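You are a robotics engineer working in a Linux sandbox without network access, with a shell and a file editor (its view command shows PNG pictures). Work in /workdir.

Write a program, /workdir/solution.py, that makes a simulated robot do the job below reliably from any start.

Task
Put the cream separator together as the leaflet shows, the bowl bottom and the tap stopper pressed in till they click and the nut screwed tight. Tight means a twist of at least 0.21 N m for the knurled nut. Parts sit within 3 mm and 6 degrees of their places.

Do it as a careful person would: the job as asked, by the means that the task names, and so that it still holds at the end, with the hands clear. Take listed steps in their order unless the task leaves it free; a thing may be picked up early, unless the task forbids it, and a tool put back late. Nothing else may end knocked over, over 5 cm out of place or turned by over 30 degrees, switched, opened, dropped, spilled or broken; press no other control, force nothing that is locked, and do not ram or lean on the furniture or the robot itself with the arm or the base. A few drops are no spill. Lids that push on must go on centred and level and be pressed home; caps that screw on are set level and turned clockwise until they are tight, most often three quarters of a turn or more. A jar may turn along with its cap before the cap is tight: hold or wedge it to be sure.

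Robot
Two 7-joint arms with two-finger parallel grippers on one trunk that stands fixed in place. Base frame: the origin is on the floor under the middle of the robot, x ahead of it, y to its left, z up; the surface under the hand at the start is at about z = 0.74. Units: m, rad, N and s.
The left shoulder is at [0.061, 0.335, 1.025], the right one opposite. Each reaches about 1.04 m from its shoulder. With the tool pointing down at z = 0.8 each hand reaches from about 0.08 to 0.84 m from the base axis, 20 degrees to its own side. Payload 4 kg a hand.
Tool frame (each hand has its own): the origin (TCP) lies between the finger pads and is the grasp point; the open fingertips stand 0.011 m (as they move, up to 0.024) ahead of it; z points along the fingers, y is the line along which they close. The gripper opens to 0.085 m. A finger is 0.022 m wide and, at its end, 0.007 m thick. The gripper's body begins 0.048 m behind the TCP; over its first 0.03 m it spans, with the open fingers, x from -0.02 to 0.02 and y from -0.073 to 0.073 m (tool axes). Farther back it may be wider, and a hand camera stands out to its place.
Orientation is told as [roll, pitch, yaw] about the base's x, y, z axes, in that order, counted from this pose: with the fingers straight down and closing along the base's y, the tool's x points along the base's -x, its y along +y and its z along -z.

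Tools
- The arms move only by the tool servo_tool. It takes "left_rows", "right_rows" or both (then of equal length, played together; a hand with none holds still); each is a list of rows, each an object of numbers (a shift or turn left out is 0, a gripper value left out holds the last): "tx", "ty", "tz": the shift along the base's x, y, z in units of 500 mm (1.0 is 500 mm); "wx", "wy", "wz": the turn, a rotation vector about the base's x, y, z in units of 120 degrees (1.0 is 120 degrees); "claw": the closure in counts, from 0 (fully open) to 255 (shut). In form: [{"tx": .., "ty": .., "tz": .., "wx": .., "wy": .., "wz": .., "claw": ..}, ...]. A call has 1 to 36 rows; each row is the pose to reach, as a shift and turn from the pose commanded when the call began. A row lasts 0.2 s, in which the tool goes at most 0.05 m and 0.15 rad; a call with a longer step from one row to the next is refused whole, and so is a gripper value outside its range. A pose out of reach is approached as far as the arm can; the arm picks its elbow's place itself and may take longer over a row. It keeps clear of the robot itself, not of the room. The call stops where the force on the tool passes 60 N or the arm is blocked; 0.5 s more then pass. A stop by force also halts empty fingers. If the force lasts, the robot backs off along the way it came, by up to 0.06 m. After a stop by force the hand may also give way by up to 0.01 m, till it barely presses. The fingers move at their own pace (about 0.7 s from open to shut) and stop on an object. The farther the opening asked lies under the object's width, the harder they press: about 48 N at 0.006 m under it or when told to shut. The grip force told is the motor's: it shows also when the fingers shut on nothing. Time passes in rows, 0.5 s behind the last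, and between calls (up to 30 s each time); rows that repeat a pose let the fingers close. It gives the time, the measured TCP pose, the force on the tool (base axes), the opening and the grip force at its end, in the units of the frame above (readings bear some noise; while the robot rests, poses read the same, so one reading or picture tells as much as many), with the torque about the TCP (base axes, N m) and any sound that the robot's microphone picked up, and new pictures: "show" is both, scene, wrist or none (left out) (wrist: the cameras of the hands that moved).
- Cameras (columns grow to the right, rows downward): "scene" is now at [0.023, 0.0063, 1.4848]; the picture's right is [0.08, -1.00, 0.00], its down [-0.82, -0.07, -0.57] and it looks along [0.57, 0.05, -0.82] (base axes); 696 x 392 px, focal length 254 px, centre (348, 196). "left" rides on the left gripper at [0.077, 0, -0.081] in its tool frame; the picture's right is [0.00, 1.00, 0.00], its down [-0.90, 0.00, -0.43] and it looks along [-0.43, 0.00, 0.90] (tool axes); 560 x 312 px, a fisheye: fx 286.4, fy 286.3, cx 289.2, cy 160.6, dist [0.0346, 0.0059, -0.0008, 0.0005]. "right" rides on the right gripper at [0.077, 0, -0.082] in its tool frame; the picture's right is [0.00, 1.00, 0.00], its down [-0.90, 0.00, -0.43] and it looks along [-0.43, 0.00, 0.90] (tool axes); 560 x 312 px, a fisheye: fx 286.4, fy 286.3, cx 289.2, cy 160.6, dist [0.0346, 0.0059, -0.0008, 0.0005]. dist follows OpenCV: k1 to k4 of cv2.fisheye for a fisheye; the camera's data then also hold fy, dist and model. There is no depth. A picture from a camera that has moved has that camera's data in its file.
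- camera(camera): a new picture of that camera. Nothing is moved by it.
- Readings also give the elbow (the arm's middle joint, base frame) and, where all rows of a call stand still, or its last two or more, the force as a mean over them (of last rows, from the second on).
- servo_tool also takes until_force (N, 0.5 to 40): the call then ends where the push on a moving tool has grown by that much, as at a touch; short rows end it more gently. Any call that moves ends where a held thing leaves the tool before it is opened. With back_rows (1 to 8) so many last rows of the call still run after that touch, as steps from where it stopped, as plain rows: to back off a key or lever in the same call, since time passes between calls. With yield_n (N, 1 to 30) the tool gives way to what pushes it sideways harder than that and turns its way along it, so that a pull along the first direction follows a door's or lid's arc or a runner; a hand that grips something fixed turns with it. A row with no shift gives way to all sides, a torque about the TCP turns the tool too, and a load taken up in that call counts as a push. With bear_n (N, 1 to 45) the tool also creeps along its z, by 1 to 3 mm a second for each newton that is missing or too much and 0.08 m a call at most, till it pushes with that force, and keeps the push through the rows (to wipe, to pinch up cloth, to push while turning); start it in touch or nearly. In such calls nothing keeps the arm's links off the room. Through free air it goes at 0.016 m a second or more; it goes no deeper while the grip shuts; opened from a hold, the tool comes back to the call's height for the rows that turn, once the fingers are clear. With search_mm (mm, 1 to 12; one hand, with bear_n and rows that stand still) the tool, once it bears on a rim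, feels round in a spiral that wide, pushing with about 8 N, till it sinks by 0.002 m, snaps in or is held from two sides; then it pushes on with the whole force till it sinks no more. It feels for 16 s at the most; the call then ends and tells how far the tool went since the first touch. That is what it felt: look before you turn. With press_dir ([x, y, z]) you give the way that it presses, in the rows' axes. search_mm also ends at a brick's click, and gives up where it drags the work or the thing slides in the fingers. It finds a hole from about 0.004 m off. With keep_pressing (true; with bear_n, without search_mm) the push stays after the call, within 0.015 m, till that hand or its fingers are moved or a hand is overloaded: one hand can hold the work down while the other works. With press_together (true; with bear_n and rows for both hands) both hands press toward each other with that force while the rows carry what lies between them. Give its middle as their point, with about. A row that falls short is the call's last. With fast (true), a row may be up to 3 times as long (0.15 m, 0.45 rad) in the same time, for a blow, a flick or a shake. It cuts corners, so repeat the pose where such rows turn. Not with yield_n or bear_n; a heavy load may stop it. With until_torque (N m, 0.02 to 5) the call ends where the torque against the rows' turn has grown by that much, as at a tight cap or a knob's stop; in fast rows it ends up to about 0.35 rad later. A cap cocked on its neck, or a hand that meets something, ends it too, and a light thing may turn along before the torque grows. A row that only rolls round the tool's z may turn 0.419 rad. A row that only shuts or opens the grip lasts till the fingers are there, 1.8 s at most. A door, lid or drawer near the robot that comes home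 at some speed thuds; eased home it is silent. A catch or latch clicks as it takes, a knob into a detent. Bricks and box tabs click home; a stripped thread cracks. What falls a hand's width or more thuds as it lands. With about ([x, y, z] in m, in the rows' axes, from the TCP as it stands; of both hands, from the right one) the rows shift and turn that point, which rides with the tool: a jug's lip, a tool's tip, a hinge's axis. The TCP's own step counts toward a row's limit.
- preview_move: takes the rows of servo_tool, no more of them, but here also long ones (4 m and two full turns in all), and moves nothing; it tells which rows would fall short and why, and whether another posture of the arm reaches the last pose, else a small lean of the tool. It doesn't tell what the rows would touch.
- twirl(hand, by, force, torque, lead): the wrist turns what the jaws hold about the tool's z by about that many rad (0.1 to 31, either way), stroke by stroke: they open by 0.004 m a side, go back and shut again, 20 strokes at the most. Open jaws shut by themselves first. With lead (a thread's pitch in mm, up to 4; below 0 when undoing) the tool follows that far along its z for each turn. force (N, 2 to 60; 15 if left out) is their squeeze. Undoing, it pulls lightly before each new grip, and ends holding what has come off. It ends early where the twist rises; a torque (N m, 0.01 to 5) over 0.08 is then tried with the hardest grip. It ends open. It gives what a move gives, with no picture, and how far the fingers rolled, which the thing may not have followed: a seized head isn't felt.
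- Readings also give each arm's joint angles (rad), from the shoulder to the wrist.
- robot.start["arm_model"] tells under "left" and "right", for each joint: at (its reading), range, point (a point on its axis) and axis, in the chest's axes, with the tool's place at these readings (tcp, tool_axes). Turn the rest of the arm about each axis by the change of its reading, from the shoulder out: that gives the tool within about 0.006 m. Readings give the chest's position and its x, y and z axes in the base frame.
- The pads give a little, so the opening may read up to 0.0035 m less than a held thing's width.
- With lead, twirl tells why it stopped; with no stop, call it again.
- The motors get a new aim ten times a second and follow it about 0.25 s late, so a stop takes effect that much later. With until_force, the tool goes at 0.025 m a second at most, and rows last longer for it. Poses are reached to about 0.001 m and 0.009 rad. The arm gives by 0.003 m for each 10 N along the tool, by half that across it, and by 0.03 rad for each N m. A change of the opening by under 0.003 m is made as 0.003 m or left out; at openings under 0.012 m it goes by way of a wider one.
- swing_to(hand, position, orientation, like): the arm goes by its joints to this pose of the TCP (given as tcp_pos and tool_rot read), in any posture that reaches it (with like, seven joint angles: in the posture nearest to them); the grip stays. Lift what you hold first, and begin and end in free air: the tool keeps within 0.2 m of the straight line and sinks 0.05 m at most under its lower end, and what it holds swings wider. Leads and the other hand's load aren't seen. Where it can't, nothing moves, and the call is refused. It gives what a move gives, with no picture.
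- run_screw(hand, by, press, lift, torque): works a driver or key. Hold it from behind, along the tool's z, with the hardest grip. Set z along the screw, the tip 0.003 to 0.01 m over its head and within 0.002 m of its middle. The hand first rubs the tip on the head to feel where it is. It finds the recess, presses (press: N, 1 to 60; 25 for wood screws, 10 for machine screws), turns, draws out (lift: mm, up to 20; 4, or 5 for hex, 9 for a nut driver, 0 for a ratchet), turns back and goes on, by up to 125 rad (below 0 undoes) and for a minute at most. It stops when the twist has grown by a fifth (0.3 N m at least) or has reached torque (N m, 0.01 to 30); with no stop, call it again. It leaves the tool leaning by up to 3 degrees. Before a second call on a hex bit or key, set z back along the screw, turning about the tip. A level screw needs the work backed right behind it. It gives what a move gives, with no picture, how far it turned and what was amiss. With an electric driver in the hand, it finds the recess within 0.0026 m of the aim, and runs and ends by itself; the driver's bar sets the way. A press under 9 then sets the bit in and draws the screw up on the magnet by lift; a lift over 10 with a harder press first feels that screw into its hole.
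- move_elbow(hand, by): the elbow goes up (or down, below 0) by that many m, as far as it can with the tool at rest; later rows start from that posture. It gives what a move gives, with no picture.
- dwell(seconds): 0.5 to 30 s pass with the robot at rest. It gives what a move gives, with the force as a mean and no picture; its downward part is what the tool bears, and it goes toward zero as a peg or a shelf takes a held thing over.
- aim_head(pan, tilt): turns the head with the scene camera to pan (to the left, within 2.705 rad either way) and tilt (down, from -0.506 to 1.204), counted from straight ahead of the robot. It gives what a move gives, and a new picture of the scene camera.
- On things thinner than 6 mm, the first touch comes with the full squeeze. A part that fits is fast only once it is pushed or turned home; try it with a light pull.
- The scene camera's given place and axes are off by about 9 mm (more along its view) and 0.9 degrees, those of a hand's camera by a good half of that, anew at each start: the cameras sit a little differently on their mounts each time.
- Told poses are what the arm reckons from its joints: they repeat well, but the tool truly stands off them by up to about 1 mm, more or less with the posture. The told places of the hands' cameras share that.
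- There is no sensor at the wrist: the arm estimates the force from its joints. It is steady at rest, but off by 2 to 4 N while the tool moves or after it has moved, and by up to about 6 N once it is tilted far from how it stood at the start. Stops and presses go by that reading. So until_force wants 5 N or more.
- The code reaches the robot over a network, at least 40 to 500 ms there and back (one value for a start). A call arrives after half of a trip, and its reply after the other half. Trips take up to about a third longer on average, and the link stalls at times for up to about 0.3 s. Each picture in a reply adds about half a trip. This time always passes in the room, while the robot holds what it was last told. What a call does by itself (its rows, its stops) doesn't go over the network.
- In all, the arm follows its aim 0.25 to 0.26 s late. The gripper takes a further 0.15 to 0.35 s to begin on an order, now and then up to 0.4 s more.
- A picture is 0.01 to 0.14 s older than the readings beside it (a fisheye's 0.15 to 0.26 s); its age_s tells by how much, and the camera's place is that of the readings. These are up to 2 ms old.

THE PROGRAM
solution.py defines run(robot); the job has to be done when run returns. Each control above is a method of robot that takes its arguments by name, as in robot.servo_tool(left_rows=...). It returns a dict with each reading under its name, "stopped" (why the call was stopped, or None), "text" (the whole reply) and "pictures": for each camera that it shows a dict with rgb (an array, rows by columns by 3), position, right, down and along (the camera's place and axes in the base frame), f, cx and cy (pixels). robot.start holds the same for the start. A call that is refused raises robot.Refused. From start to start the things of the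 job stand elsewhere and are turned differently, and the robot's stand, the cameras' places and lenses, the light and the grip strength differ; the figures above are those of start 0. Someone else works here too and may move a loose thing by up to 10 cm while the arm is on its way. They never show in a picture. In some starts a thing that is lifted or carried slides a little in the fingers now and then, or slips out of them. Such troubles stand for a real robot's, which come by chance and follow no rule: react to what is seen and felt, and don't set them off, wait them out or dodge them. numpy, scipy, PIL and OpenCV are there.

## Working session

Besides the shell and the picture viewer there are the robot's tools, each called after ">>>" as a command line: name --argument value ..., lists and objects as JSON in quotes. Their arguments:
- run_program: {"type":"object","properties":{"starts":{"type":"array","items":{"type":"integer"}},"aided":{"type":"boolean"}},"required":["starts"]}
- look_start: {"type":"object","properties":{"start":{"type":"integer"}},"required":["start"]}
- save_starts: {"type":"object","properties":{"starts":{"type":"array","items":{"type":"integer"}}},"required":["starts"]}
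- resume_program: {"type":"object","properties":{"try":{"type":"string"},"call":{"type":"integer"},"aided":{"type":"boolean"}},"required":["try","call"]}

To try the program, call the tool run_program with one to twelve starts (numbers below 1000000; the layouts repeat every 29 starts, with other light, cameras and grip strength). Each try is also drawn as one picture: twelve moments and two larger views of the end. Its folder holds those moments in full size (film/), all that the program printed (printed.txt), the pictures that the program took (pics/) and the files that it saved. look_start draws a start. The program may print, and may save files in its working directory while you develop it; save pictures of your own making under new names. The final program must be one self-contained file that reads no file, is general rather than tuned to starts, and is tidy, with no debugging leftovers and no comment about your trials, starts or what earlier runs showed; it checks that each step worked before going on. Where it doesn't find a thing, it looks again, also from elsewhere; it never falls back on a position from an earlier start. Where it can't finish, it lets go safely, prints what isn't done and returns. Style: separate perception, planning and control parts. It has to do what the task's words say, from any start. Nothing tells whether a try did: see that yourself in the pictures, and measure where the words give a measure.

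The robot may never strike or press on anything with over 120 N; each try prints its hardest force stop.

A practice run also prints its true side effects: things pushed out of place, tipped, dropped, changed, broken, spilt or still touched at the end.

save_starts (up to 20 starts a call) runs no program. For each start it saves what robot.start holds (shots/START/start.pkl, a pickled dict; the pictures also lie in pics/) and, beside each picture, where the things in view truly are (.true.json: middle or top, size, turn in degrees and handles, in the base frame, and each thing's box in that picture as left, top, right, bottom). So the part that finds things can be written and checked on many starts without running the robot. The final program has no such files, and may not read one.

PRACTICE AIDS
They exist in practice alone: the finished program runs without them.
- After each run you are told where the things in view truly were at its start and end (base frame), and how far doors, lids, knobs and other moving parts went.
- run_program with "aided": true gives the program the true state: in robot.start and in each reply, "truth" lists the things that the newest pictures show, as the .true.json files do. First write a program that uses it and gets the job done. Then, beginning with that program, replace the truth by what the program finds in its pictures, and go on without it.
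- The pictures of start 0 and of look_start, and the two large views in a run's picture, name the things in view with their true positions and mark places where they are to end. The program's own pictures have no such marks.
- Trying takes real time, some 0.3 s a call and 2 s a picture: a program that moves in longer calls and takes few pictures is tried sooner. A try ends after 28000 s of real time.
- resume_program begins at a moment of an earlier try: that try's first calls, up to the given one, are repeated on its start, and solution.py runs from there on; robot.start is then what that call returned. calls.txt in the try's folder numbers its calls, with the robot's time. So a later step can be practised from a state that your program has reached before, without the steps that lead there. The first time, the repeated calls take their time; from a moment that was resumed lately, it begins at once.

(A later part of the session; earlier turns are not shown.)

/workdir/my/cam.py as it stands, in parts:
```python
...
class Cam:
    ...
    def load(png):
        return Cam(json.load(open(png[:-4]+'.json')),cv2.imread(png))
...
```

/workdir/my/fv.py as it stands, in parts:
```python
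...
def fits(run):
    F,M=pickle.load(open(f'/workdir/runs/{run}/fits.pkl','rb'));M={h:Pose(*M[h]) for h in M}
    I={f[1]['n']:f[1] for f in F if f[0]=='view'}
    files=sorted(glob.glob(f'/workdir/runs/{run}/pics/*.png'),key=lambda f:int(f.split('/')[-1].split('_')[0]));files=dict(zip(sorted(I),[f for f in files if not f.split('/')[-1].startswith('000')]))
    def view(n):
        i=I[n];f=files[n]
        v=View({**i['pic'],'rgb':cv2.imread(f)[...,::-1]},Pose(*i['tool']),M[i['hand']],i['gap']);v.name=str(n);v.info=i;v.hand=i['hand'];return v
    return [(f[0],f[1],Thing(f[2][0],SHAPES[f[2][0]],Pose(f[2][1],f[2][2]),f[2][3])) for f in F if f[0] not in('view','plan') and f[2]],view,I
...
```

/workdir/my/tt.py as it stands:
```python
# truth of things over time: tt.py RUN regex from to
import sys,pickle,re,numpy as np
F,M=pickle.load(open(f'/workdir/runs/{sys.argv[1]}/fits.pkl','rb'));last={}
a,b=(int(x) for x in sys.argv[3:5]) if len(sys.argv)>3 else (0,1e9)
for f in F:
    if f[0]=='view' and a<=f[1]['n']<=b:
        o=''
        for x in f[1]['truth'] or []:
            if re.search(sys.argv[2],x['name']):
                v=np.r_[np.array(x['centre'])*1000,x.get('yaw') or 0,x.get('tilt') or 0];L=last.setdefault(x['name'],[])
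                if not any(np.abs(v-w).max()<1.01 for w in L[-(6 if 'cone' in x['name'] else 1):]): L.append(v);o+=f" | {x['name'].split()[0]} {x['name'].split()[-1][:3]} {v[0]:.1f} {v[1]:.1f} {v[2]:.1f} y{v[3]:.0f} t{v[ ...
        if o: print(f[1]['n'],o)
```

>>> run_program --starts '[3,15,16,20,21,22,23,24]' --aided true

```text
start 3: the program ran to its end; ended at 2102 s after 1042 calls; force stops 0; side effects: none; picture: runs/020_start3/film.png
truly, at the start (base frame, m): rubber ring middle [0.671, -0.385, 0.762], turned -90.0 degrees; milk distributor middle [0.889, -0.034, 0.765], turned 171.0 degrees; cone disc middle [0.495, -0.205, 0.77], turned -90.0 degrees; cone disc middle [0.495, -0.295, 0.77], turned -90.0 degrees; cone disc middle [0.495, -0.385, 0.77], turned -90.0 degrees; cone disc middle [0.583, -0.205, 0.77], turned -90.0 degrees; cone disc middle [0.583, -0.295, 0.77], turned -90.0 degrees; cone disc middle [0.583, -0.385, 0.77], turned -90.0 degrees; necked disc middle [0.671, -0.295, 0.776], turned -90.0 degrees; bowl hood middle [0.814, -0.45, 0.776], turned 109.0 degrees; skim milk spout middle [0.878, 0.105, 0.774], turned -160.0 degrees; cream spout middle [0.557, 0.163, 0.758], turned 87.0 degrees; float chamber middle [0.52, 0.434, 0.76], turned 22.0 degrees; milk tank middle [0.758, 0.403, 0.786], turned 151.0 degrees; milk float middle [0.48, -0.106, 0.752], turned 166.0 degrees; bowl bottom middle [0.609, -0.124, 0.762], turned -99.0 degrees
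truly, at the end (base frame, m): skim milk spout middle [0.675, 0.034, 0.865], turned -90.0 degrees; cream spout middle [0.654, 0.008, 0.91], turned -90.0 degrees; float chamber middle [0.675, 0.001, 0.941], turned 77.0 degrees; milk tank middle [0.635, 0.234, 0.786], turned -13.0 degrees; milk float middle [0.541, 0.406, 0.752], turned 117.0 degrees; tap stopper middle [0.635, 0.234, 0.803], turned 46.0 degrees
Step 13: the skim milk spout has been shifted.
Step 13: the tap stopper slipped out of the fingers.
Step 13: the milk tank is not where it was.
Step 16: the arm was stopped on its way.
Step 16: the arm was stopped on its way.
FAILED tap stopper
Not mounted: milk float, milk tank, tap stopper.

start 15: the program ran to its end; ended at 1980 s after 898 calls; force stops 0; side effects: none; picture: runs/020_start15/film.png
truly, at the start (base frame, m): rubber ring middle [0.603, -0.378, 0.762], turned -92.0 degrees; milk distributor middle [0.688, -0.485, 0.765], turned 19.0 degrees; cone disc middle [0.434, -0.192, 0.77], turned -92.0 degrees; cone disc middle [0.431, -0.282, 0.77], turned -92.0 degrees; cone disc middle [0.427, -0.371, 0.77], turned -92.0 degrees; cone disc middle [0.522, -0.195, 0.77], turned -92.0 degrees; cone disc middle [0.519, -0.285, 0.77], turned -92.0 degrees; cone disc middle [0.515, -0.375, 0.77], turned -92.0 degrees; necked disc middle [0.607, -0.288, 0.776], turned -92.0 degrees; bowl hood middle [0.621, -0.203, 0.781], turned -7.0 degrees; skim milk spout middle [0.78, 0.2, 0.774], turned 106.0 degrees; cream spout middle [0.491, 0.178, 0.758], turned -28.0 degrees; float chamber middle [0.473, 0.374, 0.76], turned 70.0 degrees; milk tank middle [0.693, 0.449, 0.786], turned -171.0 degrees; milk float middle [0.463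, -0.053, 0.752], turned 133.0 degrees; bowl bottom middle [0.716, -0.062, 0.762], turned 81.0 degrees
truly, at the end (base frame, m): skim milk spout middle [0.626, 0.034, 0.865], turned -92.0 degrees; cream spout middle [0.604, 0.008, 0.91], turned -91.0 degrees; float chamber middle [0.625, 0.0, 0.941], turned 59.0 degrees; milk tank middle [0.537, 0.24, 0.786], turned 157.0 degrees; milk float middle [0.624, 0.001, 0.944], turned 105.0 degrees; tap stopper middle [0.537, 0.24, 0.803], turned 0.0 degrees
Step 15: the float chamber has been shifted.
Step 15: the tap stopper slipped out of the fingers.
Step 15: the float chamber does not sit right.
Step 15: the milk tank is not where it was.
Step 17: no grip on the milk tank has room.
Step 17: no grip on the milk tank has room.
Step 17: no grip on the milk tank has room.
Step 17: no grip on the milk tank has room.
Step 17: no grip on the milk tank has room.
Step 17: the milk tank is not where it was.
Step 15: the float chamber has been shifted.
Step 15: the tap stopper slipped out of the fingers.
FAILED tap stopper
Not mounted: float chamber, milk float, milk tank, tap stopper.

start 16: the program ran to its end; ended at 4344 s after 1750 calls; force stops 0; side effects: none; picture: runs/020_start16/film.png
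truly, at the start (base frame, m): rubber ring middle [0.571, -0.285, 0.762], turned -90.0 degrees; milk distributor middle [0.621, -0.055, 0.773], turned -76.0 degrees; cone disc middle [0.395, -0.105, 0.77], turned -90.0 degrees; cone disc middle [0.395, -0.195, 0.77], turned -90.0 degrees; cone disc middle [0.395, -0.285, 0.77], turned -90.0 degrees; cone disc middle [0.483, -0.105, 0.77], turned -90.0 degrees; cone disc middle [0.483, -0.195, 0.77], turned -90.0 degrees; cone disc middle [0.483, -0.285, 0.77], turned -90.0 degrees; necked disc middle [0.571, -0.195, 0.776], turned -90.0 degrees; bowl hood middle [0.723, -0.319, 0.776], turned 93.0 degrees; skim milk spout middle [0.747, 0.152, 0.774], turned 99.0 degrees; cream spout middle [0.497, 0.277, 0.758], turned -36.0 degrees; float chamber middle [0.511, 0.494, 0.76], turned -115.0 degrees; milk tank middle [0.744, 0.389, 0.786], turned 71.0 degrees; milk float middle [0.404, 0.092, 0.752], turned 7.0 degrees; bowl bottom middle [0.469, -0.014, 0.762], turned -179.0 degrees
truly, at the end (base frame, m): skim milk spout middle [0.575, 0.134, 0.865], turned -90.0 degrees; cream spout middle [0.554, 0.108, 0.91], turned -89.0 degrees; float chamber middle [0.575, 0.101, 0.941], turned -170.0 degrees; milk tank middle [0.611, 0.344, 0.786], turned 152.0 degrees; milk float middle [0.575, 0.1, 0.944], turned 9.0 degrees; tap stopper middle [0.611, 0.344, 0.803], turned 106.0 degrees
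Step 2: the rubber ring does not sit right.
Step 2: no grip on the rubber ring has room.
Step 2: no grip on the rubber ring has room.
Step 2: the arm was stopped on its way.
Step 2: no grip on the rubber ring has room.
Step 2: no grip on the rubber ring has room.
Step 2: no grip on the rubber ring has room.
Step 2: no grip on the rubber ring has room.
Step 2: no grip on the rubber ring has room.
Step 2: no grip on the rubber ring has room.
Step 2: no grip on the rubber ring has room.
Step 2: the rubber ring does not sit right.
Step 15: the float chamber has been shifted.
Step 15: the tap stopper slipped out of the fingers.
Step 16: the milk float does not sit right.
Step 16: the milk float is nowhere to be seen.
Step 16: the milk float is nowhere to be seen.
Step 16: the milk float is nowhere to be seen.
Step 16: the milk float is nowhere to be seen.
Step 16: the milk float is nowhere to be seen.
Step 16: the milk float is nowhere to be seen.
Step 16: the milk float is nowhere to be seen.
Step 16: the milk float is nowhere to be seen.
Step 16: the milk float is nowhere to be seen.
Step 16: the milk float is nowhere to be seen.
Step 16: the milk tank is not where it was.
FAILED tap stopper
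Not mounted: milk float, milk tank, tap stopper.

start 20: the program ran to its end; ended at 2213 s after 930 calls; force stops 0; side effects: none; picture: runs/020_start20/film.png
truly, at the start (base frame, m): rubber ring middle [0.568, -0.315, 0.762], turned -98.0 degrees; milk distributor middle [0.565, -0.445, 0.765], turned -66.0 degrees; cone disc middle [0.417, -0.113, 0.77], turned -98.0 degrees; cone disc middle [0.405, -0.203, 0.77], turned -98.0 degrees; cone disc middle [0.393, -0.292, 0.77], turned -98.0 degrees; cone disc middle [0.504, -0.125, 0.77], turned -98.0 degrees; cone disc middle [0.492, -0.214, 0.77], turned -98.0 degrees; cone disc middle [0.48, -0.303, 0.77], turned -98.0 degrees; necked disc middle [0.58, -0.226, 0.776], turned -98.0 degrees; bowl hood middle [0.71, -0.127, 0.778], turned 154.0 degrees; skim milk spout middle [0.674, 0.218, 0.774], turned 176.0 degrees; cream spout middle [0.449, 0.231, 0.758], turned 17.0 degrees; float chamber middle [0.463, 0.483, 0.76], turned 105.0 degrees; milk tank middle [0.677, 0.46, 0.786], turned 48.0 degrees; milk float middle [0.413, 0.074, 0.752], turned -119.0 degrees; bowl bottom middle [0.726, 0.025, 0.762], turned -136.0 degrees
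truly, at the end (base frame, m): skim milk spout middle [0.576, 0.084, 0.865], turned -90.0 degrees; cream spout middle [0.556, 0.057, 0.91], turned -89.0 degrees; float chamber middle [0.576, 0.049, 0.941], turned 64.0 degrees; milk tank middle [0.531, 0.497, 0.786], turned -52.0 degrees; milk float middle [0.576, 0.05, 0.944], turned -57.0 degrees; tap stopper middle [0.531, 0.497, 0.803], turned 143.0 degrees
Step 15: the float chamber has been shifted.
Step 15: the tap stopper slipped out of the fingers.
Step 15: the milk tank is not where it was.
Step 17: the tap stopper slipped out of the fingers.
Step 17: the milk tank is not where it was.
Step 17: the tap stopper slipped out of the fingers.
Step 17: the milk tank is not where it was.
Step 17: the tap stopper slipped out of the fingers.
Step 17: the milk tank is not where it was.
Step 17: the tap stopper slipped out of the fingers.
Step 17: the milk tank is not where it was.
Step 17: the tap stopper slipped out of the fingers.
Step 17: the milk tank is not where it was.
FAILED tap stopper
Not mounted: milk tank, tap stopper.

start 21: the program ran to its end; ended at 1813 s after 900 calls; force stops 0; side effects: none; picture: runs/020_start21/film.png
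truly, at the start (base frame, m): rubber ring middle [0.621, -0.435, 0.762], turned -90.0 degrees; milk distributor middle [0.544, -0.571, 0.765], turned -140.0 degrees; cone disc middle [0.445, -0.255, 0.77], turned -90.0 degrees; cone disc middle [0.445, -0.345, 0.77], turned -90.0 degrees; cone disc middle [0.445, -0.435, 0.77], turned -90.0 degrees; cone disc middle [0.533, -0.255, 0.77], turned -90.0 degrees; cone disc middle [0.533, -0.345, 0.77], turned -90.0 degrees; cone disc middle [0.533, -0.435, 0.77], turned -90.0 degrees; necked disc middle [0.621, -0.345, 0.776], turned -90.0 degrees; bowl hood middle [0.627, -0.221, 0.781], turned 102.0 degrees; skim milk spout middle [0.791, 0.089, 0.774], turned -5.0 degrees; cream spout middle [0.495, -0.029, 0.758], turned 45.0 degrees; float chamber middle [0.504, 0.341, 0.76], turned 158.0 degrees; milk tank middle [0.827, 0.322, 0.786], turned 159.0 degrees; milk float middle [0.72, -0.07, 0.752], turned -24.0 degrees; bowl bottom middle [0.739, -0.24, 0.767], turned -172.0 degrees
truly, at the end (base frame, m): skim milk spout middle [0.625, -0.016, 0.865], turned -89.0 degrees; cream spout middle [0.604, -0.043, 0.91], turned -91.0 degrees; float chamber middle [0.625, -0.051, 0.941], turned 179.0 degrees; milk tank middle [0.546, 0.125, 0.786], turned 116.0 degrees; milk float middle [0.626, -0.052, 0.944], turned 14.0 degrees; tap stopper middle [0.546, 0.125, 0.803], turned -131.0 degrees; drying board middle [0.578, -0.345, 0.76], turned -90.0 degrees
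Step 15: the float chamber has been shifted.
Step 15: the tap stopper slipped out of the fingers.
Step 15: the float chamber does not sit right.
Step 15: the tap stopper slipped out of the fingers.
Step 14: the cream spout has been shifted.
Step 14: the milk tank is not where it was.
Step 17: the arm was stopped on its way.
Step 17: the arm was stopped on its way.
Step 17: the arm was stopped on its way.
Step 17: the arm was stopped on its way.
Step 17: the milk tank is not where it was.
Step 17: the tap stopper slipped out of the fingers.
FAILED tap stopper
Not mounted: milk tank, tap stopper.

start 22: the program ran to its end; ended at 4571 s after 1637 calls; force stops 0; side effects: none; picture: runs/020_start22/film.png
truly, at the start (base frame, m): rubber ring middle [0.521, -0.335, 0.762], turned -90.0 degrees; milk distributor middle [0.675, 0.047, 0.765], turned 174.0 degrees; cone disc middle [0.345, -0.155, 0.77], turned -90.0 degrees; cone disc middle [0.345, -0.245, 0.77], turned -90.0 degrees; cone disc middle [0.345, -0.335, 0.77], turned -90.0 degrees; cone disc middle [0.433, -0.155, 0.77], turned -90.0 degrees; cone disc middle [0.433, -0.245, 0.77], turned -90.0 degrees; cone disc middle [0.433, -0.335, 0.77], turned -90.0 degrees; necked disc middle [0.521, -0.245, 0.776], turned -90.0 degrees; bowl hood middle [0.622, -0.209, 0.781], turned -85.0 degrees; skim milk spout middle [0.684, 0.22, 0.774], turned 134.0 degrees; cream spout middle [0.37, 0.191, 0.758], turned -109.0 degrees; float chamber middle [0.411, 0.538, 0.76], turned 85.0 degrees; milk tank middle [0.596, 0.436, 0.786], turned 0.0 degrees; milk float middle [0.678, -0.05, 0.752], turned -150.0 degrees; bowl bottom middle [0.625, -0.411, 0.767], turned 91.0 degrees
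truly, at the end (base frame, m): skim milk spout middle [0.526, 0.085, 0.865], turned -91.0 degrees; cream spout middle [0.504, 0.058, 0.91], turned -90.0 degrees; float chamber middle [0.525, 0.05, 0.941], turned 23.0 degrees; milk tank middle [0.623, 0.257, 0.786], turned 165.0 degrees; milk float middle [0.524, 0.05, 0.944], turned -137.0 degrees; tap stopper middle [0.623, 0.257, 0.803], turned 91.0 degrees
Step 15: the float chamber has been shifted.
Step 15: the tap stopper slipped out of the fingers.
Step 15: the float chamber does not sit right.
Step 15: the float chamber is nowhere to be seen.
Step 15: the float chamber is nowhere to be seen.
Step 15: the float chamber is nowhere to be seen.
Step 15: the float chamber is nowhere to be seen.
Step 15: the float chamber is nowhere to be seen.
Step 15: the float chamber is nowhere to be seen.
Step 15: the float chamber is nowhere to be seen.
Step 15: the float chamber is nowhere to be seen.
Step 15: the float chamber is nowhere to be seen.
Step 15: the float chamber is nowhere to be seen.
Step 15: the float chamber is nowhere to be seen.
Step 15: the float chamber is nowhere to be seen.
FAILED tap stopper
Not mounted: float chamber, milk float, milk tank, tap stopper.

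start 23: the program ran to its end; ended at 1884 s after 907 calls; force stops 0; side effects: none; picture: runs/020_start23/film.png
truly, at the start (base frame, m): rubber ring middle [0.609, -0.365, 0.762], turned -90.0 degrees; milk distributor middle [0.774, -0.081, 0.765], turned -27.0 degrees; cone disc middle [0.432, -0.186, 0.77], turned -90.0 degrees; cone disc middle [0.433, -0.276, 0.77], turned -90.0 degrees; cone disc middle [0.433, -0.366, 0.77], turned -90.0 degrees; cone disc middle [0.52, -0.185, 0.77], turned -90.0 degrees; cone disc middle [0.521, -0.275, 0.77], turned -90.0 degrees; cone disc middle [0.521, -0.365, 0.77], turned -90.0 degrees; necked disc middle [0.609, -0.275, 0.776], turned -90.0 degrees; bowl hood middle [0.765, -0.247, 0.776], turned -127.0 degrees; skim milk spout middle [0.815, 0.198, 0.774], turned -172.0 degrees; cream spout middle [0.532, 0.236, 0.758], turned -171.0 degrees; float chamber middle [0.573, 0.5, 0.76], turned 97.0 degrees; milk tank middle [0.78, 0.412, 0.786], turned -91.0 degrees; milk float middle [0.749, 0.065, 0.752], turned -83.0 degrees; bowl bottom middle [0.577, -0.131, 0.767], turned 152.0 degrees
truly, at the end (base frame, m): skim milk spout middle [0.626, 0.084, 0.865], turned -90.0 degrees; cream spout middle [0.604, 0.056, 0.91], turned -87.0 degrees; float chamber middle [0.626, 0.05, 0.941], turned 56.0 degrees; milk tank middle [0.614, 0.322, 0.786], turned 76.0 degrees; milk float middle [0.625, 0.049, 0.944], turned -22.0 degrees; tap stopper middle [0.614, 0.322, 0.803], turned -17.0 degrees
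Step 15: the float chamber has been shifted.
Step 15: the tap stopper slipped out of the fingers.
Step 15: the milk tank is not where it was.
Step 17: the tap stopper slipped out of the fingers.
Step 17: the milk tank is not where it was.
Step 17: the arm was stopped on its way.
Step 17: the arm was stopped on its way.
Step 17: the tap stopper slipped out of the fingers.
Step 17: the milk tank is not where it was.
Step 17: the tap stopper slipped out of the fingers.
Step 17: the milk tank is not where it was.
Step 17: the tap stopper slipped out of the fingers.
Step 17: the milk tank is not where it was.
FAILED tap stopper
Not mounted: milk tank, tap stopper.

start 24: the program ran to its end; ended at 2148 s after 1089 calls; force stops 0; side effects: none; picture: runs/020_start24/film.png
truly, at the start (base frame, m): rubber ring middle [0.671, -0.285, 0.762], turned -90.0 degrees; milk distributor middle [0.507, 0.005, 0.765], turned 157.0 degrees; cone disc middle [0.495, -0.105, 0.77], turned -90.0 degrees; cone disc middle [0.495, -0.195, 0.77], turned -90.0 degrees; cone disc middle [0.495, -0.285, 0.77], turned -90.0 degrees; cone disc middle [0.583, -0.105, 0.77], turned -90.0 degrees; cone disc middle [0.583, -0.195, 0.77], turned -90.0 degrees; cone disc middle [0.583, -0.285, 0.77], turned -90.0 degrees; necked disc middle [0.671, -0.195, 0.776], turned -90.0 degrees; bowl hood middle [0.741, -0.416, 0.771], turned -91.0 degrees; skim milk spout middle [0.858, 0.097, 0.774], turned 99.0 degrees; cream spout middle [0.473, 0.247, 0.758], turned 4.0 degrees; float chamber middle [0.543, 0.45, 0.76], turned 135.0 degrees; milk tank middle [0.911, 0.478, 0.786], turned 123.0 degrees; milk float middle [0.502, 0.111, 0.752], turned 141.0 degrees; bowl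 bottom middle [0.475, -0.356, 0.762], turned 163.0 degrees
truly, at the end (base frame, m): skim milk spout middle [0.674, 0.134, 0.865], turned -89.0 degrees; cream spout middle [0.654, 0.108, 0.91], turned -90.0 degrees; float chamber middle [0.674, 0.099, 0.941], turned 132.0 degrees; milk tank middle [0.578, 0.319, 0.786], turned -77.0 degrees; milk float middle [0.674, 0.098, 0.944], turned 121.0 degrees; tap stopper middle [0.578, 0.319, 0.803], turned 34.0 degrees
Step 11: the bowl hood slipped out of the fingers.
Step 18: the tap stopper slipped out of the fingers.
Step 15: the float chamber has been shifted.
Step 15: the float chamber has been shifted.
Step 15: the tap stopper slipped out of the fingers.
Step 15: the milk tank is not where it was.
FAILED tap stopper
Not mounted: milk float, milk tank, tap stopper.
```

```bash
cd /workdir; export OMP_NUM_THREADS=1 OPENBLAS_NUM_THREADS=1; for s in 3 15 16 20 21 22 23 24; do echo "--- $s"; python my/lg.py 020_start$s 0 3000 | awk '/== step 16/{f=1} f&&/^##/{print} /has been shifted/{exit}' | cut -c4-130; done
```

```text
--- 3
 milk tank: rests 0.8 mm over its place
 milk tank: seen at [-0.1 -0.3 0.4] tilt 0.6 yaw -0.0 score 0.61
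 tap stopper: rests 0.8 mm over its place
 tap stopper: seen at [0.1 0.7 0.5] tilt 0.4 yaw 0.0 score 0.67
 pressed 20: 2.1 False
 pressed 32: 1.2 True
 tap stopper: seen at [0.2 0.2 -0.3] tilt 0.2 yaw 0.0 score 0.84
 skim milk spout: seen at [-0.5 -0.5 -0.1] tilt 0.7 yaw -10.8 score 0.56
 skim milk spout: seen at [-0.8 -0.1 -0.3] tilt 0.4 yaw -11.1 score 0.64
Step 13: the skim milk spout has been shifted.
--- 15
 milk tank: rests 0.3 mm over its place
 milk tank: seen at [0.5 -0.4 0.7] tilt 0.2 yaw -0.0 score 0.65
 tap stopper: rests 1.8 mm over its place
 tap stopper: seen at [0.4 -0.9 1.9] tilt 0.7 yaw 0.0 score 0.71
 pressed 20: 0.1 True
 tap stopper: seen at [0.9 -0. -0.7] tilt 0.1 yaw 0.0 score 0.83
 skim milk spout: seen at [0.3 0. -0. ] tilt 0.6 yaw -0.3 score 0.71
 cream spout: seen at [0.1 0.1 -0.1] tilt 0.7 yaw 0.7 score 0.69
 float chamber: seen at [-3.1 -3.7 2.1] tilt 1.1 yaw 0.0 score 0.54
 float chamber: seen at [4.6 -0.1 2.5] tilt 1.1 yaw 0.0 score 0.58
Step 15: the float chamber has been shifted.
--- 16
 milk tank: rests 0.5 mm over its place
 milk tank: seen at [-0. -0.6 -0.4] tilt 0.3 yaw 0.0 score 0.55
 tap stopper: rests -0.4 mm over its place
 tap stopper: rests 2.1 mm over its place
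 tap stopper: seen at [0.3 -0.3 0.7] tilt 0.1 yaw 0.0 score 0.77
 pressed 20: 0.2 True
 tap stopper: seen at [0.3 0.3 -0.4] tilt 0.3 yaw 0.0 score 0.76
 skim milk spout: seen at [-0.1 -0.6 0.1] tilt 0.4 yaw 0.2 score 0.60
 cream spout: seen at [-0.2 0.3 -0. ] tilt 0.3 yaw 0.5 score 0.11
 cream spout: seen at [-0.1 0.4 0. ] tilt 0.5 yaw 0.3 score 0.69
 float chamber: seen at [4.1 -0.5 2.1] tilt 0.8 yaw -0.0 score 0.60
 float chamber: seen at [4.1 -0.5 2.1] tilt 0.8 yaw -0.0 score 0.60
Step 15: the float chamber has been shifted.
--- 20
 milk tank: rests 1.0 mm over its place
 milk tank: seen at [0.5 -0.3 0.5] tilt 0.2 yaw -0.0 score 0.63
 tap stopper: rests -0.8 mm over its place
 tap stopper: rests 2.2 mm over its place
 tap stopper: seen at [0.4 0.6 2. ] tilt 0.5 yaw 0.0 score 0.67
 pressed 20: -0.1 True
 tap stopper: seen at [-0. -0.2 -0.4] tilt 0.3 yaw -0.0 score 0.76
 skim milk spout: seen at [0.1 -1.1 0.2] tilt 0.9 yaw -0.1 score 0.58
 cream spout: seen at [0.8 -0.4 0.1] tilt 0.6 yaw 1.1 score 0.37
 cream spout: seen at [0.8 -0.7 0.2] tilt 1.0 yaw 0.4 score 0.75
 float chamber: seen at [0.9 -3.8 2.7] tilt 0.3 yaw -0.0 score 0.44
 float chamber: seen at [0.9 -3.8 2.7] tilt 0.3 yaw -0.0 score 0.44
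Step 15: the float chamber has been shifted.
--- 21
 milk tank: rests -0.3 mm over its place
 milk tank: seen at [0.5 -0.7 0.2] tilt 0.3 yaw 0.0 score 0.68
 tap stopper: rests 1.2 mm over its place
 tap stopper: seen at [0.8 -0.9 -0.1] tilt 0.2 yaw -0.0 score 0.80
 tap stopper: seen at [0.8 -0.8 -0.9] tilt 0.1 yaw -0.0 score 0.82
 skim milk spout: seen at [0.5 -0.1 -0.4] tilt 1.4 yaw 3.0 score 0.67
 cream spout: seen at [0.3 0.2 -0.2] tilt 1.4 yaw 2.3 score 0.72
 float chamber: seen at [0.7 -3.7 3.3] tilt 0.3 yaw 0.0 score 0.62
 float chamber: seen at [0.7 -0.9 3. ] tilt 1.4 yaw -0.0 score 0.54
Step 15: the float chamber has been shifted.
--- 22
 milk tank: rests 0.2 mm over its place
 milk tank: seen at [-0. -0.1 -0.5] tilt 0.3 yaw -0.0 score 0.61
 tap stopper: rests -1.5 mm over its place
 tap stopper: rests 1.6 mm over its place
 tap stopper: seen at [-0.1 -0.8 1. ] tilt 0.5 yaw 0.0 score 0.77
 pressed 20: 0.9 False
 pressed 32: -0.1 True
 tap stopper: seen at [0.6 0. -0.6] tilt 0.2 yaw 0.0 score 0.80
 skim milk spout: seen at [0.3 -0.1 -0.1] tilt 0.4 yaw -0.6 score 0.70
 cream spout: seen at [-0.5 0.4 -0.1] tilt 0.4 yaw -0.5 score 0.43
 float chamber: seen at [3.1 4.5 1.6] tilt 1.3 yaw 0.0 score 0.69
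 float chamber: seen at [0.2 -0.4 2.8] tilt 1.2 yaw 0.0 score 0.65
Step 15: the float chamber has been shifted.
--- 23
 milk tank: rests 0.0 mm over its place
 milk tank: seen at [0.8 -0.6 0.9] tilt 0.3 yaw 0.0 score 0.66
 tap stopper: rests -4.7 mm over its place
 tap stopper: rests 0.9 mm over its place
 tap stopper: seen at [0.7 0.4 1.5] tilt 0.7 yaw -0.0 score 0.69
 pressed 20: 1.0 True
 tap stopper: seen at [0.1 0.1 -0.6] tilt 0.7 yaw -0.0 score 0.85
 skim milk spout: seen at [0.1 -0.3 0.1] tilt 0.3 yaw -0.6 score 0.71
 cream spout: seen at [0.2 0.1 -0. ] tilt 0.4 yaw 2.7 score 0.72
 float chamber: seen at [5.3 -0.7 2.1] tilt 0.9 yaw -0.0 score 0.55
 float chamber: seen at [5.7 -0.6 2.1] tilt 1.5 yaw -0.0 score 0.60
Step 15: the float chamber has been shifted.
--- 24
 milk tank: rests -0.9 mm over its place
 milk tank: seen at [1.1 2.5 1.1] tilt 0.6 yaw -0.0 score 0.66
 milk tank: seen at [1.1 2.2 0.8] tilt 0.0 yaw 0.0 score 0.67
Step 18: the tap stopper slipped out of the fingers.
 skim milk spout: seen at [0.4 -0.6 0.1] tilt 0.5 yaw 1.6 score 0.49
 cream spout: seen at [-0.1 -0.  0.2] tilt 0.3 yaw -0.9 score 0.47
 float chamber: seen at [2.9 4.7 1.8] tilt 0.7 yaw -0.0 score 0.71
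 float chamber: seen at [1.5 3.4 2.7] tilt 1.6 yaw 0.0 score 0.72
Step 15: the float chamber has been shifted.Traceback (most recent call last):
  File "/workdir/my/lg.py", line 12, in <module>
    if int(sys.argv[2])<=n<=int(sys.argv[3]) and not re.search(r"_rows': 2\} .*g[\d.]+\s*$",l): print(short(l))
                                                                                                ~~~~~^^^^^^^^^^
BrokenPipeError: [Errno 32] Broken pipe
Traceback (most recent call last):
  File "/workdir/my/lg.py", line 12, in <module>
    if int(sys.argv[2])<=n<=int(sys.argv[3]) and not re.search(r"_rows': 2\} .*g[\d.]+\s*$",l): print(short(l))
                                                                                                ~~~~~^^^^^^^^^^
BrokenPipeError: [Errno 32] Broken pipe
Traceback (most recent call last):
  File "/workdir/my/lg.py", line 12, in <module>
    if int(sys.argv[2])<=n<=int(sys.argv[3]) and not re.search(r"_rows': 2\} .*g[\d.]+\s*$",l): print(short(l))
                                                                                                ~~~~~^^^^^^^^^^
BrokenPipeError: [Errno 32] Broken pipe
Traceback (most recent call last):
  File "/workdir/my/lg.py", line 12, in <module>
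    if int(sys.argv[2])<=n<=int(sys.argv[3]) and not re.search(r"_rows': 2\} .*g[\d.]+\s*$",l): print(short(l))
                                                                                                ~~~~~^^^^^^^^^^
BrokenPipeError: [Errno 32] Broken pipe
Traceback (most recent call last):
  File "/workdir/my/lg.py", line 12, in <module>
    if int(sys.argv[2])<=n<=int(sys.argv[3]) and not re.search(r"_rows': 2\} .*g[\d.]+\s*$",l): print(short(l))
                                                                                                ~~~~~^^^^^^^^^^
BrokenPipeError: [Errno 32] Broken pipe
Traceback (most recent call last):
  File "/workdir/my/lg.py", line 12, in <module>
    if int(sys.argv[2])<=n<=int(sys.argv[3]) and not re.search(r"_rows': 2\} .*g[\d.]+\s*$",l): print(short(l))
                                                                                                ~~~~~^^^^^^^^^^
BrokenPipeError: [Errno 32] Broken pipe
```

```bash
cd /workdir; export OMP_NUM_THREADS=1 OPENBLAS_NUM_THREADS=1; for s in 3 15 16 20 21 22 23 24; do echo "--- $s"; python my/lg.py 020_start$s 2>/dev/null | sed 's/ yaw -\?0.0//g' | grep -v '^17@\|^99' | grep -E 'Step|SLID|P.F|<|ASIDE|^11@' | cut -c1-520; done; python my/tt.py 020_start3 "spout" 400 800
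```

```text
--- 3
11@362 PrT c9.3 l3 h0.55 h0.69 |rests 9.4 |7.3  |5.9  |3.5 the twist at the wri |[-0.1 0.2 -0.8] t0.7 s0.74
--- 15
0@72 |ASIDE None 12s@72 PlF c7.0 l-90 PlF c7.0 l-90 h0.56 h0.68 |rests -1.5 PlT c0.3 l0 h0.68 h0.70 |rests 1.0 |[ 0.2 -0.4 1.9] t0.1 s0.74 |pressed 20: -1.0 False |pressed 32: -2.2 True |[-0.1 -0.2 0.8] t0.1 s0.68
11@397 PlF c1.3 l24 PlF c1.3 l24 h0.67 h0.61 |rests -0.2 PlT c1.6 l-0 h0.84 h0.82 |rests 9.4 |7.2  |4.6  |2.5 the twist at the wri |[ 0.3 -0.3 -0.1] t0.6 s0.75
16@561 PlT c0.2 l6 h0.52SLID h0.60 |rests 0.3 |[ 0.5 -0.4 0.7] t0.2 s0.65
--- 16
1@115 PrT c2.2 l-42 h0.54 h0.61 |rests 3.6 |[-3.2 -0.1 0.3] t0.2 s0.54 |[-3.2 -0.1 2. ] t3.2 s0.62 |Step 2: the rubber ring does not sit right.@148 |ASIDE None 14s@154 |Step 2: no grip on the rubber ring has room.@157 |ASIDE None 13s@157 |Step 2: no grip on the rubber ring has room.@164 |ASIDE None 14s@164 PlT c5.7 l-42 |Step 2: the arm was stopped on its way.@177 |Step 2: no grip on the rubber ring has room.@182 |ASIDE None 16s@182 |Step 2: no grip on the rubber ring has room.@188 |ASIDE None 14s@188 |Step 2: no g
11@551 PlT c1.9 l-0 h0.80 h0.79 |rests 8.9 |5.5  |3.1  |1.8 the twist at the wri |[ 0.1 -0.2 -0.1] t0.8 s0.77
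16@677 PlT c0.7 l12 h0.55SLID h0.49 |rests 0.5 |[-0. -0.6 -0.4] t0.3 s0.55
--- 20
0@72 |ASIDE None 7s@72 PrT c2.6 l-90 h0.44 h0.55 |rests 0.9 |[ 0.3 -0.7 -0.1] t0.2 s0.56 |pressed 20: 1.1 False |pressed 32: 0.3 True |[-0.6 -0.  0.4] t0.1 s0.77
11@363 PlT c1.6 l0 h0.81 h0.77 |rests 8.7 |4.8  |1.6  |-1.2 the twist at the wri |[-0.1 -0.1 0.3] t0.2 s0.76
--- 21
0@72 |ASIDE milk float 8s@72 PrF c2.2 l10 h0.66 h0.66 |rests -0.0 PrT c2.3 l-82 h0.47 h0.60 |rests 0.8 |[0.2 0.1 0.9] t0.1 s0.67 |pressed 20: -1.4 True |[-0.1 -0.  0.3] t0.1 s0.68
11@387 PlF c1.9 l36 PlF c1.9 l36 h0.68 h0.70 |rests -1.6 PlT c2.4 l-0 h0.84 h0.80 |rests 9.3 |6.3  |3.8  |1.7 the twist at the wri |[0.4 0.3 0.4] t0.8 s0.79
12@452 PlT c1.1 l24 h0.52 h0.55SLID |rests 1.8 |[-0.8 -0.5 -0.1] t0.3 yaw -0.2 s0.76
15@528 PlF c13.5 l180 PlF c13.5 l180 h0.80SLID h0.76 |rests -3.8 PlT c0.5 l10 h0.72 h0.65 |rests -0.3 |[ 0.6 -0.6 1.7] t1.1 s0.73
--- 22
11@367 PlT c1.6 l-0 h0.72 h0.65 |rests 8.8 |5.4  |2.5  |1.1 the twist at the wri |[-0.1 -0.3 0.3] t0.4 s0.79
--- 23
0@72 |ASIDE None 6s@72 PrT c2.2 l66 h0.43 h0.50 |rests 0.0 |[ 0.6 -0.1 1.3] t0.1 s0.77 |pressed 20: -0.9 True |[-0.2 -0.1 1.1] t0.2 s0.74
1@113 PrT c2.1 l-42 h0.64 h0.61SLID |rests 4.3 |[ 0.5 -0.8 0.4] t1.2 s0.71
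11@361 PlT c1.6 l-0 h0.85 h0.80 |rests 8.9 |6.3  |3.9  |2.9 the twist at the wri |[-0.3 -0. -0.2] t0.2 s0.73
16@486 PlT c0.3 l12 h0.54SLID h0.58 |rests 0.0 |[ 0.8 -0.6 0.9] t0.3 s0.66
--- 24
4@193 PlT c1.0 l0 h0.68 h0.57SLID |rests 9.2 |[ 0. -0.6 -0.1] t0.2 s0.80
10@339 PrT c0.7 l20 h0.58 <352 left> |Step 11: the bowl hood slipped out of the fingers.@353 PrT c0.7 l20 h0.69 h0.64 |rests -0.1 |[-0.1 0.2 0.8] t0.2 s0.80
11@392 PlT c1.7 l-0 h0.85 h0.81 |rests 8.9 |5.9  |3.3  |2.1 the twist at the wri |[ 0.2 0.1 -0.1] t0.3 s0.79
12@422 PlF c1.1 l24 PlF c1.1 l24 h0.77 h0.77 |rests -1.8 PlT c0.8 l-12 h0.73SLID h0.75 |rests -0.1 |[-0.2 -0.2 0.3] t0.3 yaw 0.9 s0.80
14@503 PlT c0.2 l-0 h0.65 h0.58SLID |rests -1.5 |[ 0.5 0.6 -0.4] t0.2 s0.79
16@551 PlT c6.0 l36 h0.49SLID h0.57 |rests -0.9 |[1.1 2.5 1.1] t0.6 s0.66 |[1.1 2.2 0.8] t0.0 s0.67
403  | skim spo 879.0 107.0 819.0 y-158 t0 | cream spo 557.0 163.0 758.0 y87 t0
406  | skim spo 675.0 35.0 888.0 y-90 t0
412  | skim spo 675.0 35.0 865.0 y-90 t0
427  | cream spo 558.0 163.0 804.0 y86 t0
431  | cream spo 654.0 7.0 931.0 y-90 t0
437  | skim spo 681.0 34.0 865.0 y-101 t0 | cream spo 654.0 7.0 910.0 y-90 t0
751  | cream spo 654.0 8.0 955.0 y-90 t1
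754  | cream spo 817.0 424.0 777.0 y-56 t1
761  | cream spo 818.0 423.0 758.0 y-56 t0
786  | skim spo 681.0 33.0 910.0 y-101 t0
789  | skim spo 675.0 34.0 890.0 y-90 t0
795  | skim spo 675.0 33.0 865.0 y-90 t0
```

```bash
cd /workdir; export OMP_NUM_THREADS=1 OPENBLAS_NUM_THREADS=1; python my/lg.py 020_start3 420 442 | cut -c1-200; echo; python my/lg.py 020_start16 122 148 | cut -c1-200; python my/tt.py 020_start16 "ring" 100 300; python my/lg.py 020_start21 72 560 | grep "float " | cut -c1-150;  python my/tt.py 020_start21 "milk float" 0 580
```

```text
420 t885 l5 {until_force: 16.0} p[592.5 163.9 828.2] F[0.3 -0.9 1.5] g14.3
  rest cream spout True s0.82 p[536.3 172.5 740.1] d[0. -0.1 0.1] t0.0
423 t888 l4 {until_force: 10.0} p[592.9 164.4 783.3] F[-0.2 -0.4 2. ] g14.3
424 t890 l1 p[592.7 164.4 782.9] F[-0.1 -0.3 2.1] g4.3
425 t892 l3 {until_force: 18.0} p[592.8 163.7 829.4] F[-0.1 0.4 -1.6] g4.3
  held cream spout s0.69 d[0. 0.2 0. ] r[-0.3 -0.1 0.5]
428 t900 l26 p[620.1 44.8 979.4] F[0.2 0.9 1. ] g4.3
429 t902 l9 p[618.8  4.5 955.6] F[0.1 0.3 0.9] g4.3
  held cream spout s0.61 d[0. 0.2 0. ] r[-0.4 -0.2 0.5]
432 t904 l1 p[618.7  4.6 955.6] F[0. 0.5 0.2] g4.3
433 t906 l4 {until_force: 8.0} p[618.7  4.2 934.8] F[-1.  1.3 6.4] g4.3
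##  cream spout: rests -0.3 mm over its place
434 t908 l1 p[618.5  4.4 934.8] F[-0.4 0.9 1.9] g14.9
435 t909 l3 p[618.6  4.3 976.1] F[0.3 -1.2 2.3] g14.9
438 t913 l13 p[612.4  17.2 1042.1] F[-1.4 -1.1 2.2] g85.3
##  cream spout: seen at [-0.6 -0.5 0.2] tilt 0.5 yaw -0.3 score 0.79
== step 14 after call 440
441 t918 l12 p[533.2 434.2 924.3] F[-0.9 -0.1 0.5] g85.3
  rest float chamber True s0.81 p[519.1 434.2 740. ] d[-0.5 -0.  0.2] t0.0
  plan float chamber left finalTrue c0.3 lean12 tilt12/12 drop0 h29.5 0s

122 t251 r5 {until_force: 16.0} p[537.5 -276.9 831.3] F[1.1 -4.1 2.8] g15.3
  rest cone disc True s0.67 p[483. -284.8 761.5] d[-0.2 0.1 -0.1] t0.0
  rest necked disc True s0.74 p[571. -195.3 761.6] d[-0. -0.2 0.1] t0.0
  rest rubber ring True s0.67 p[570.9 -285.  759.9] d[-0.3 -0. -0.1] t0.0
125 t255 r4 {until_force: 10.0} p[536.9 -276.6 785.2] F[1. -1.2 1.7] g15.3
126 t256 r1 p[536.9 -276.6 786.4] F[2.2 -1.8 1.3] g5.1
127 t258 r3 {until_force: 18.0} p[537. -276.6 831.4] F[1.3 -2.1 0.2] g5.1
  held rubber ring s0.54 d[0.4 -0.1 0.2] r[-1.7 -0.2 -0.8]
130 t266 r24 p[557.8 69.1 888.1] F[0. -1.1 -0.7] g5.1
  held rubber ring s0.61 d[0.4 0.2 0.2] r[-0.5 1.6 -1.3]
133 t268 r1 p[557.5 69.9 889.1] F[1.7 -0.6 -0.4] g5.1
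134 t269 r3 {until_force: 8.0} p[557.9 68.8 872.6] F[2.6 -2.4 0. ] g5.1
##  rubber ring: rests 3.6 mm over its place
135 t271 r1 p[557.9 68.8 872.6] F[2.6 -2.4 0.1] g15.0
136 t272 r3 p[557.6 69.4 917.7] F[1.  0. -0.4] g15.0
139 t277 r16 p[557.5 70. 954.6] F[-2. -2.2 -0.9] g85.3
##  rubber ring: seen at [-3.2 -0.1 0.3] tilt 0.2 yaw -0.0 score 0.54
142 t283 r19 p[573.3 93. 959.2] F[-1.2 -0.1 -0.4] g85.3
146 t290 r18 p[570.9 98.5 956.4] F[-1.1 0.5 -0.5] g85.3
147 t293 r15 p[570.3 102.6 959.3] F[-1.  1.1 -0.9] g85.3
##  rubber ring: seen at [-3.2 -0.1 2. ] tilt 3.2 yaw -0.0 score 0.62
## Step 2: the rubber ring does not sit right.
100  | rubber rin 571.0 -285.0 762.0 y-90 t0
129  | rubber rin 570.0 -281.0 808.0 y-84 t1
132  | rubber rin 571.0 99.0 864.0 y-9 t3
138  | rubber rin 572.0 100.0 847.0 y-9 t4
230  | rubber rin 572.0 103.0 891.0 y-9 t3
234  | rubber rin 573.0 97.0 875.0 y-145 t16
240  | rubber rin 572.0 96.0 847.0 y-146 t4
273  | rubber rin 571.0 94.0 893.0 y-142 t4
277  | rubber rin 570.0 -427.0 773.0 y70 t15
284  | rubber rin 570.0 -425.0 742.0 y70 t0
  search float chamber OpenGround 2s s0.77 c[504.7 341.5 759.5] t1
  search milk float OpenGround 2s s0.61 c[720. -69.4 750.7] t2
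## ASIDE milk float 8s
  rest milk float True s0.73 p[720. -69.7 740. ] d[0.6 0.2 -0. ] t0.0
  plan milk float right finalFalse c2.2 lean10 tilt10/10 drop0 h20 1s
  rest milk float True s0.70 p[720. -69.8 740. ] d[0. -0.1 -0. ] t0.0
  held milk float s0.66 d[0. 0. 0.] r[0. 0.4 0. ]
  held milk float s0.66 d[0.1 0. 0. ] r[0.2 0.3 0. ]
  search milk float OpenGround 1s s0.66 c[601.7 139.8 752.6] t1
  found milk float True s0.85 c[602.6 139.2 743.6] t176
  rest float chamber True s0.72 p[504.6 341.3 740. ] d[-0.2 -0.1 0. ] t0.0
  rest milk float True s0.78 p[601.8 139.9 754.7] d[-0.9 -0.2 -1. ] t177.2
  rest float chamber True s0.78 p[503.9 341.2 740. ] d[-0.7 -0.1 0. ] t0.0
  plan float chamber left finalTrue c0.2 lean-0 tilt0/0 drop0 h29.5 0s
  rest float chamber True s0.76 p[503.9 341.4 739.9] d[0.  0.1 -0.1] t0.0
  held float chamber s0.66 d[-0.1 -0.3 -0.1] r[0.7 0.3 1.5]
  held float chamber s0.65 d[-0. -0.4 0.1] r[1.7 -0.5 0.1]
##  float chamber: rests 1.9 mm over its place
##  float chamber: seen at [0.1 0.3 -0. ] tilt 0.4 yaw 0.0 score 0.76
  rest milk float True s0.71 p[601.6 140.4 755. ] d[-0.2 0.5 0.3] t175.5
  plan milk float left finalFalse c13.5 lean180 tilt4/4 drop0 h6 1s
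  plan milk float left finalFalse c13.5 lean180 tilt4/4 drop0 h6 1s
  rest milk float True s0.79 p[601.2 140.5 755.1] d[-0.4 0.2 0.1] t171.8
  held milk float s0.80 d[3. 0. 1.5] r[-0.1 -7.6 0. ] SLID
  held milk float s0.76 d[0. 0. 0.] r[0. -0. 0.]
  search milk float OpenGround 1s s0.72 c[581.8 174.9 752.1] t1
7  | milk flo 720.0 -70.0 752.0 y-24 t0
84  | milk flo 721.0 -70.0 797.0 y-24 t0
87  | milk flo 602.0 139.0 773.0 y54 t0
94  | milk flo 603.0 139.0 752.0 y54 t0
543  | milk flo 603.0 140.0 798.0 y54 t0
546  | milk flo 583.0 175.0 783.0 y57 t3
553  | milk flo 582.0 174.0 752.0 y57 t0
578  | milk flo 583.0 174.0 797.0 y58 t0
```

```bash
cd /workdir; export OMP_NUM_THREADS=1 OPENBLAS_NUM_THREADS=1; python my/lg.py 020_start3 406 421 | cut -c1-200; python - <<'E'
import pickle
F,M=pickle.load(open('/workdir/runs/020_start3/fits.pkl','rb'))
for f in F:
    if f[0]=='view' and 405<f[1]['n']<442: print(f[1]['n'],[(x['name'][:5],x['yaw']) for x in f[1]['truth'] if 'spout' in x['name']])
E
python my/fv.py 020_start3 3 415f 418f 422f 427f 431f 437f
```

```text
407 t865 l1 p[622.8 22.6 935.7] F[0.2 0.4 0.7] g4.3
408 t866 l5 {until_force: 8.0} p[623.  22.7 912.6] F[-0.5 -0.3 7.2] g4.3
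##  skim milk spout: rests 0.6 mm over its place
409 t868 l1 p[622.9 22.8 912.5] F[0.6 -1.3 2.1] g13.9
410 t869 l3 p[622.9 22.7 953.2] F[0.9 -0.8 0.3] g13.9
413 t874 l13 p[641.4 54.2 999.5] F[1.1 -0.5 0.5] g85.3
##  skim milk spout: seen at [0.1 0.9 0.2] tilt 0.1 yaw 0.2 score 0.76
== step 13 after call 415
416 t877 l4 p[573.3 145.3 934. ] F[0.1 0.4 0.4] g85.3
  rest cream spout True s0.82 p[536.2 172.6 740. ] d[-0.2 1.2 0. ] t0.0
  plan cream spout left finalTrue c0.6 lean-0 tilt0/0 drop0 h19 1s
419 t882 l14 p[590.2 161.3 867.6] F[0.2 -0.1 0.4] g14.3
420 t885 l5 {until_force: 16.0} p[592.5 163.9 828.2] F[0.3 -0.9 1.5] g14.3
  rest cream spout True s0.82 p[536.3 172.5 740.1] d[0. -0.1 0.1] t0.0
406 [('skim ', -90.0), ('cream', 87.0)]
412 [('skim ', -90.0), ('cream', 87.0)]
415 [('skim ', -90.0), ('cream', 87.0)]
418 [('skim ', -90.0), ('cream', 87.0)]
422 [('skim ', -90.0), ('cream', 87.0)]
427 [('skim ', -90.0), ('cream', 86.0)]
431 [('skim ', -90.0), ('cream', -90.0)]
437 [('skim ', -101.0), ('cream', -90.0)]
440 [('skim ', -101.0), ('cream', -90.0)]
```

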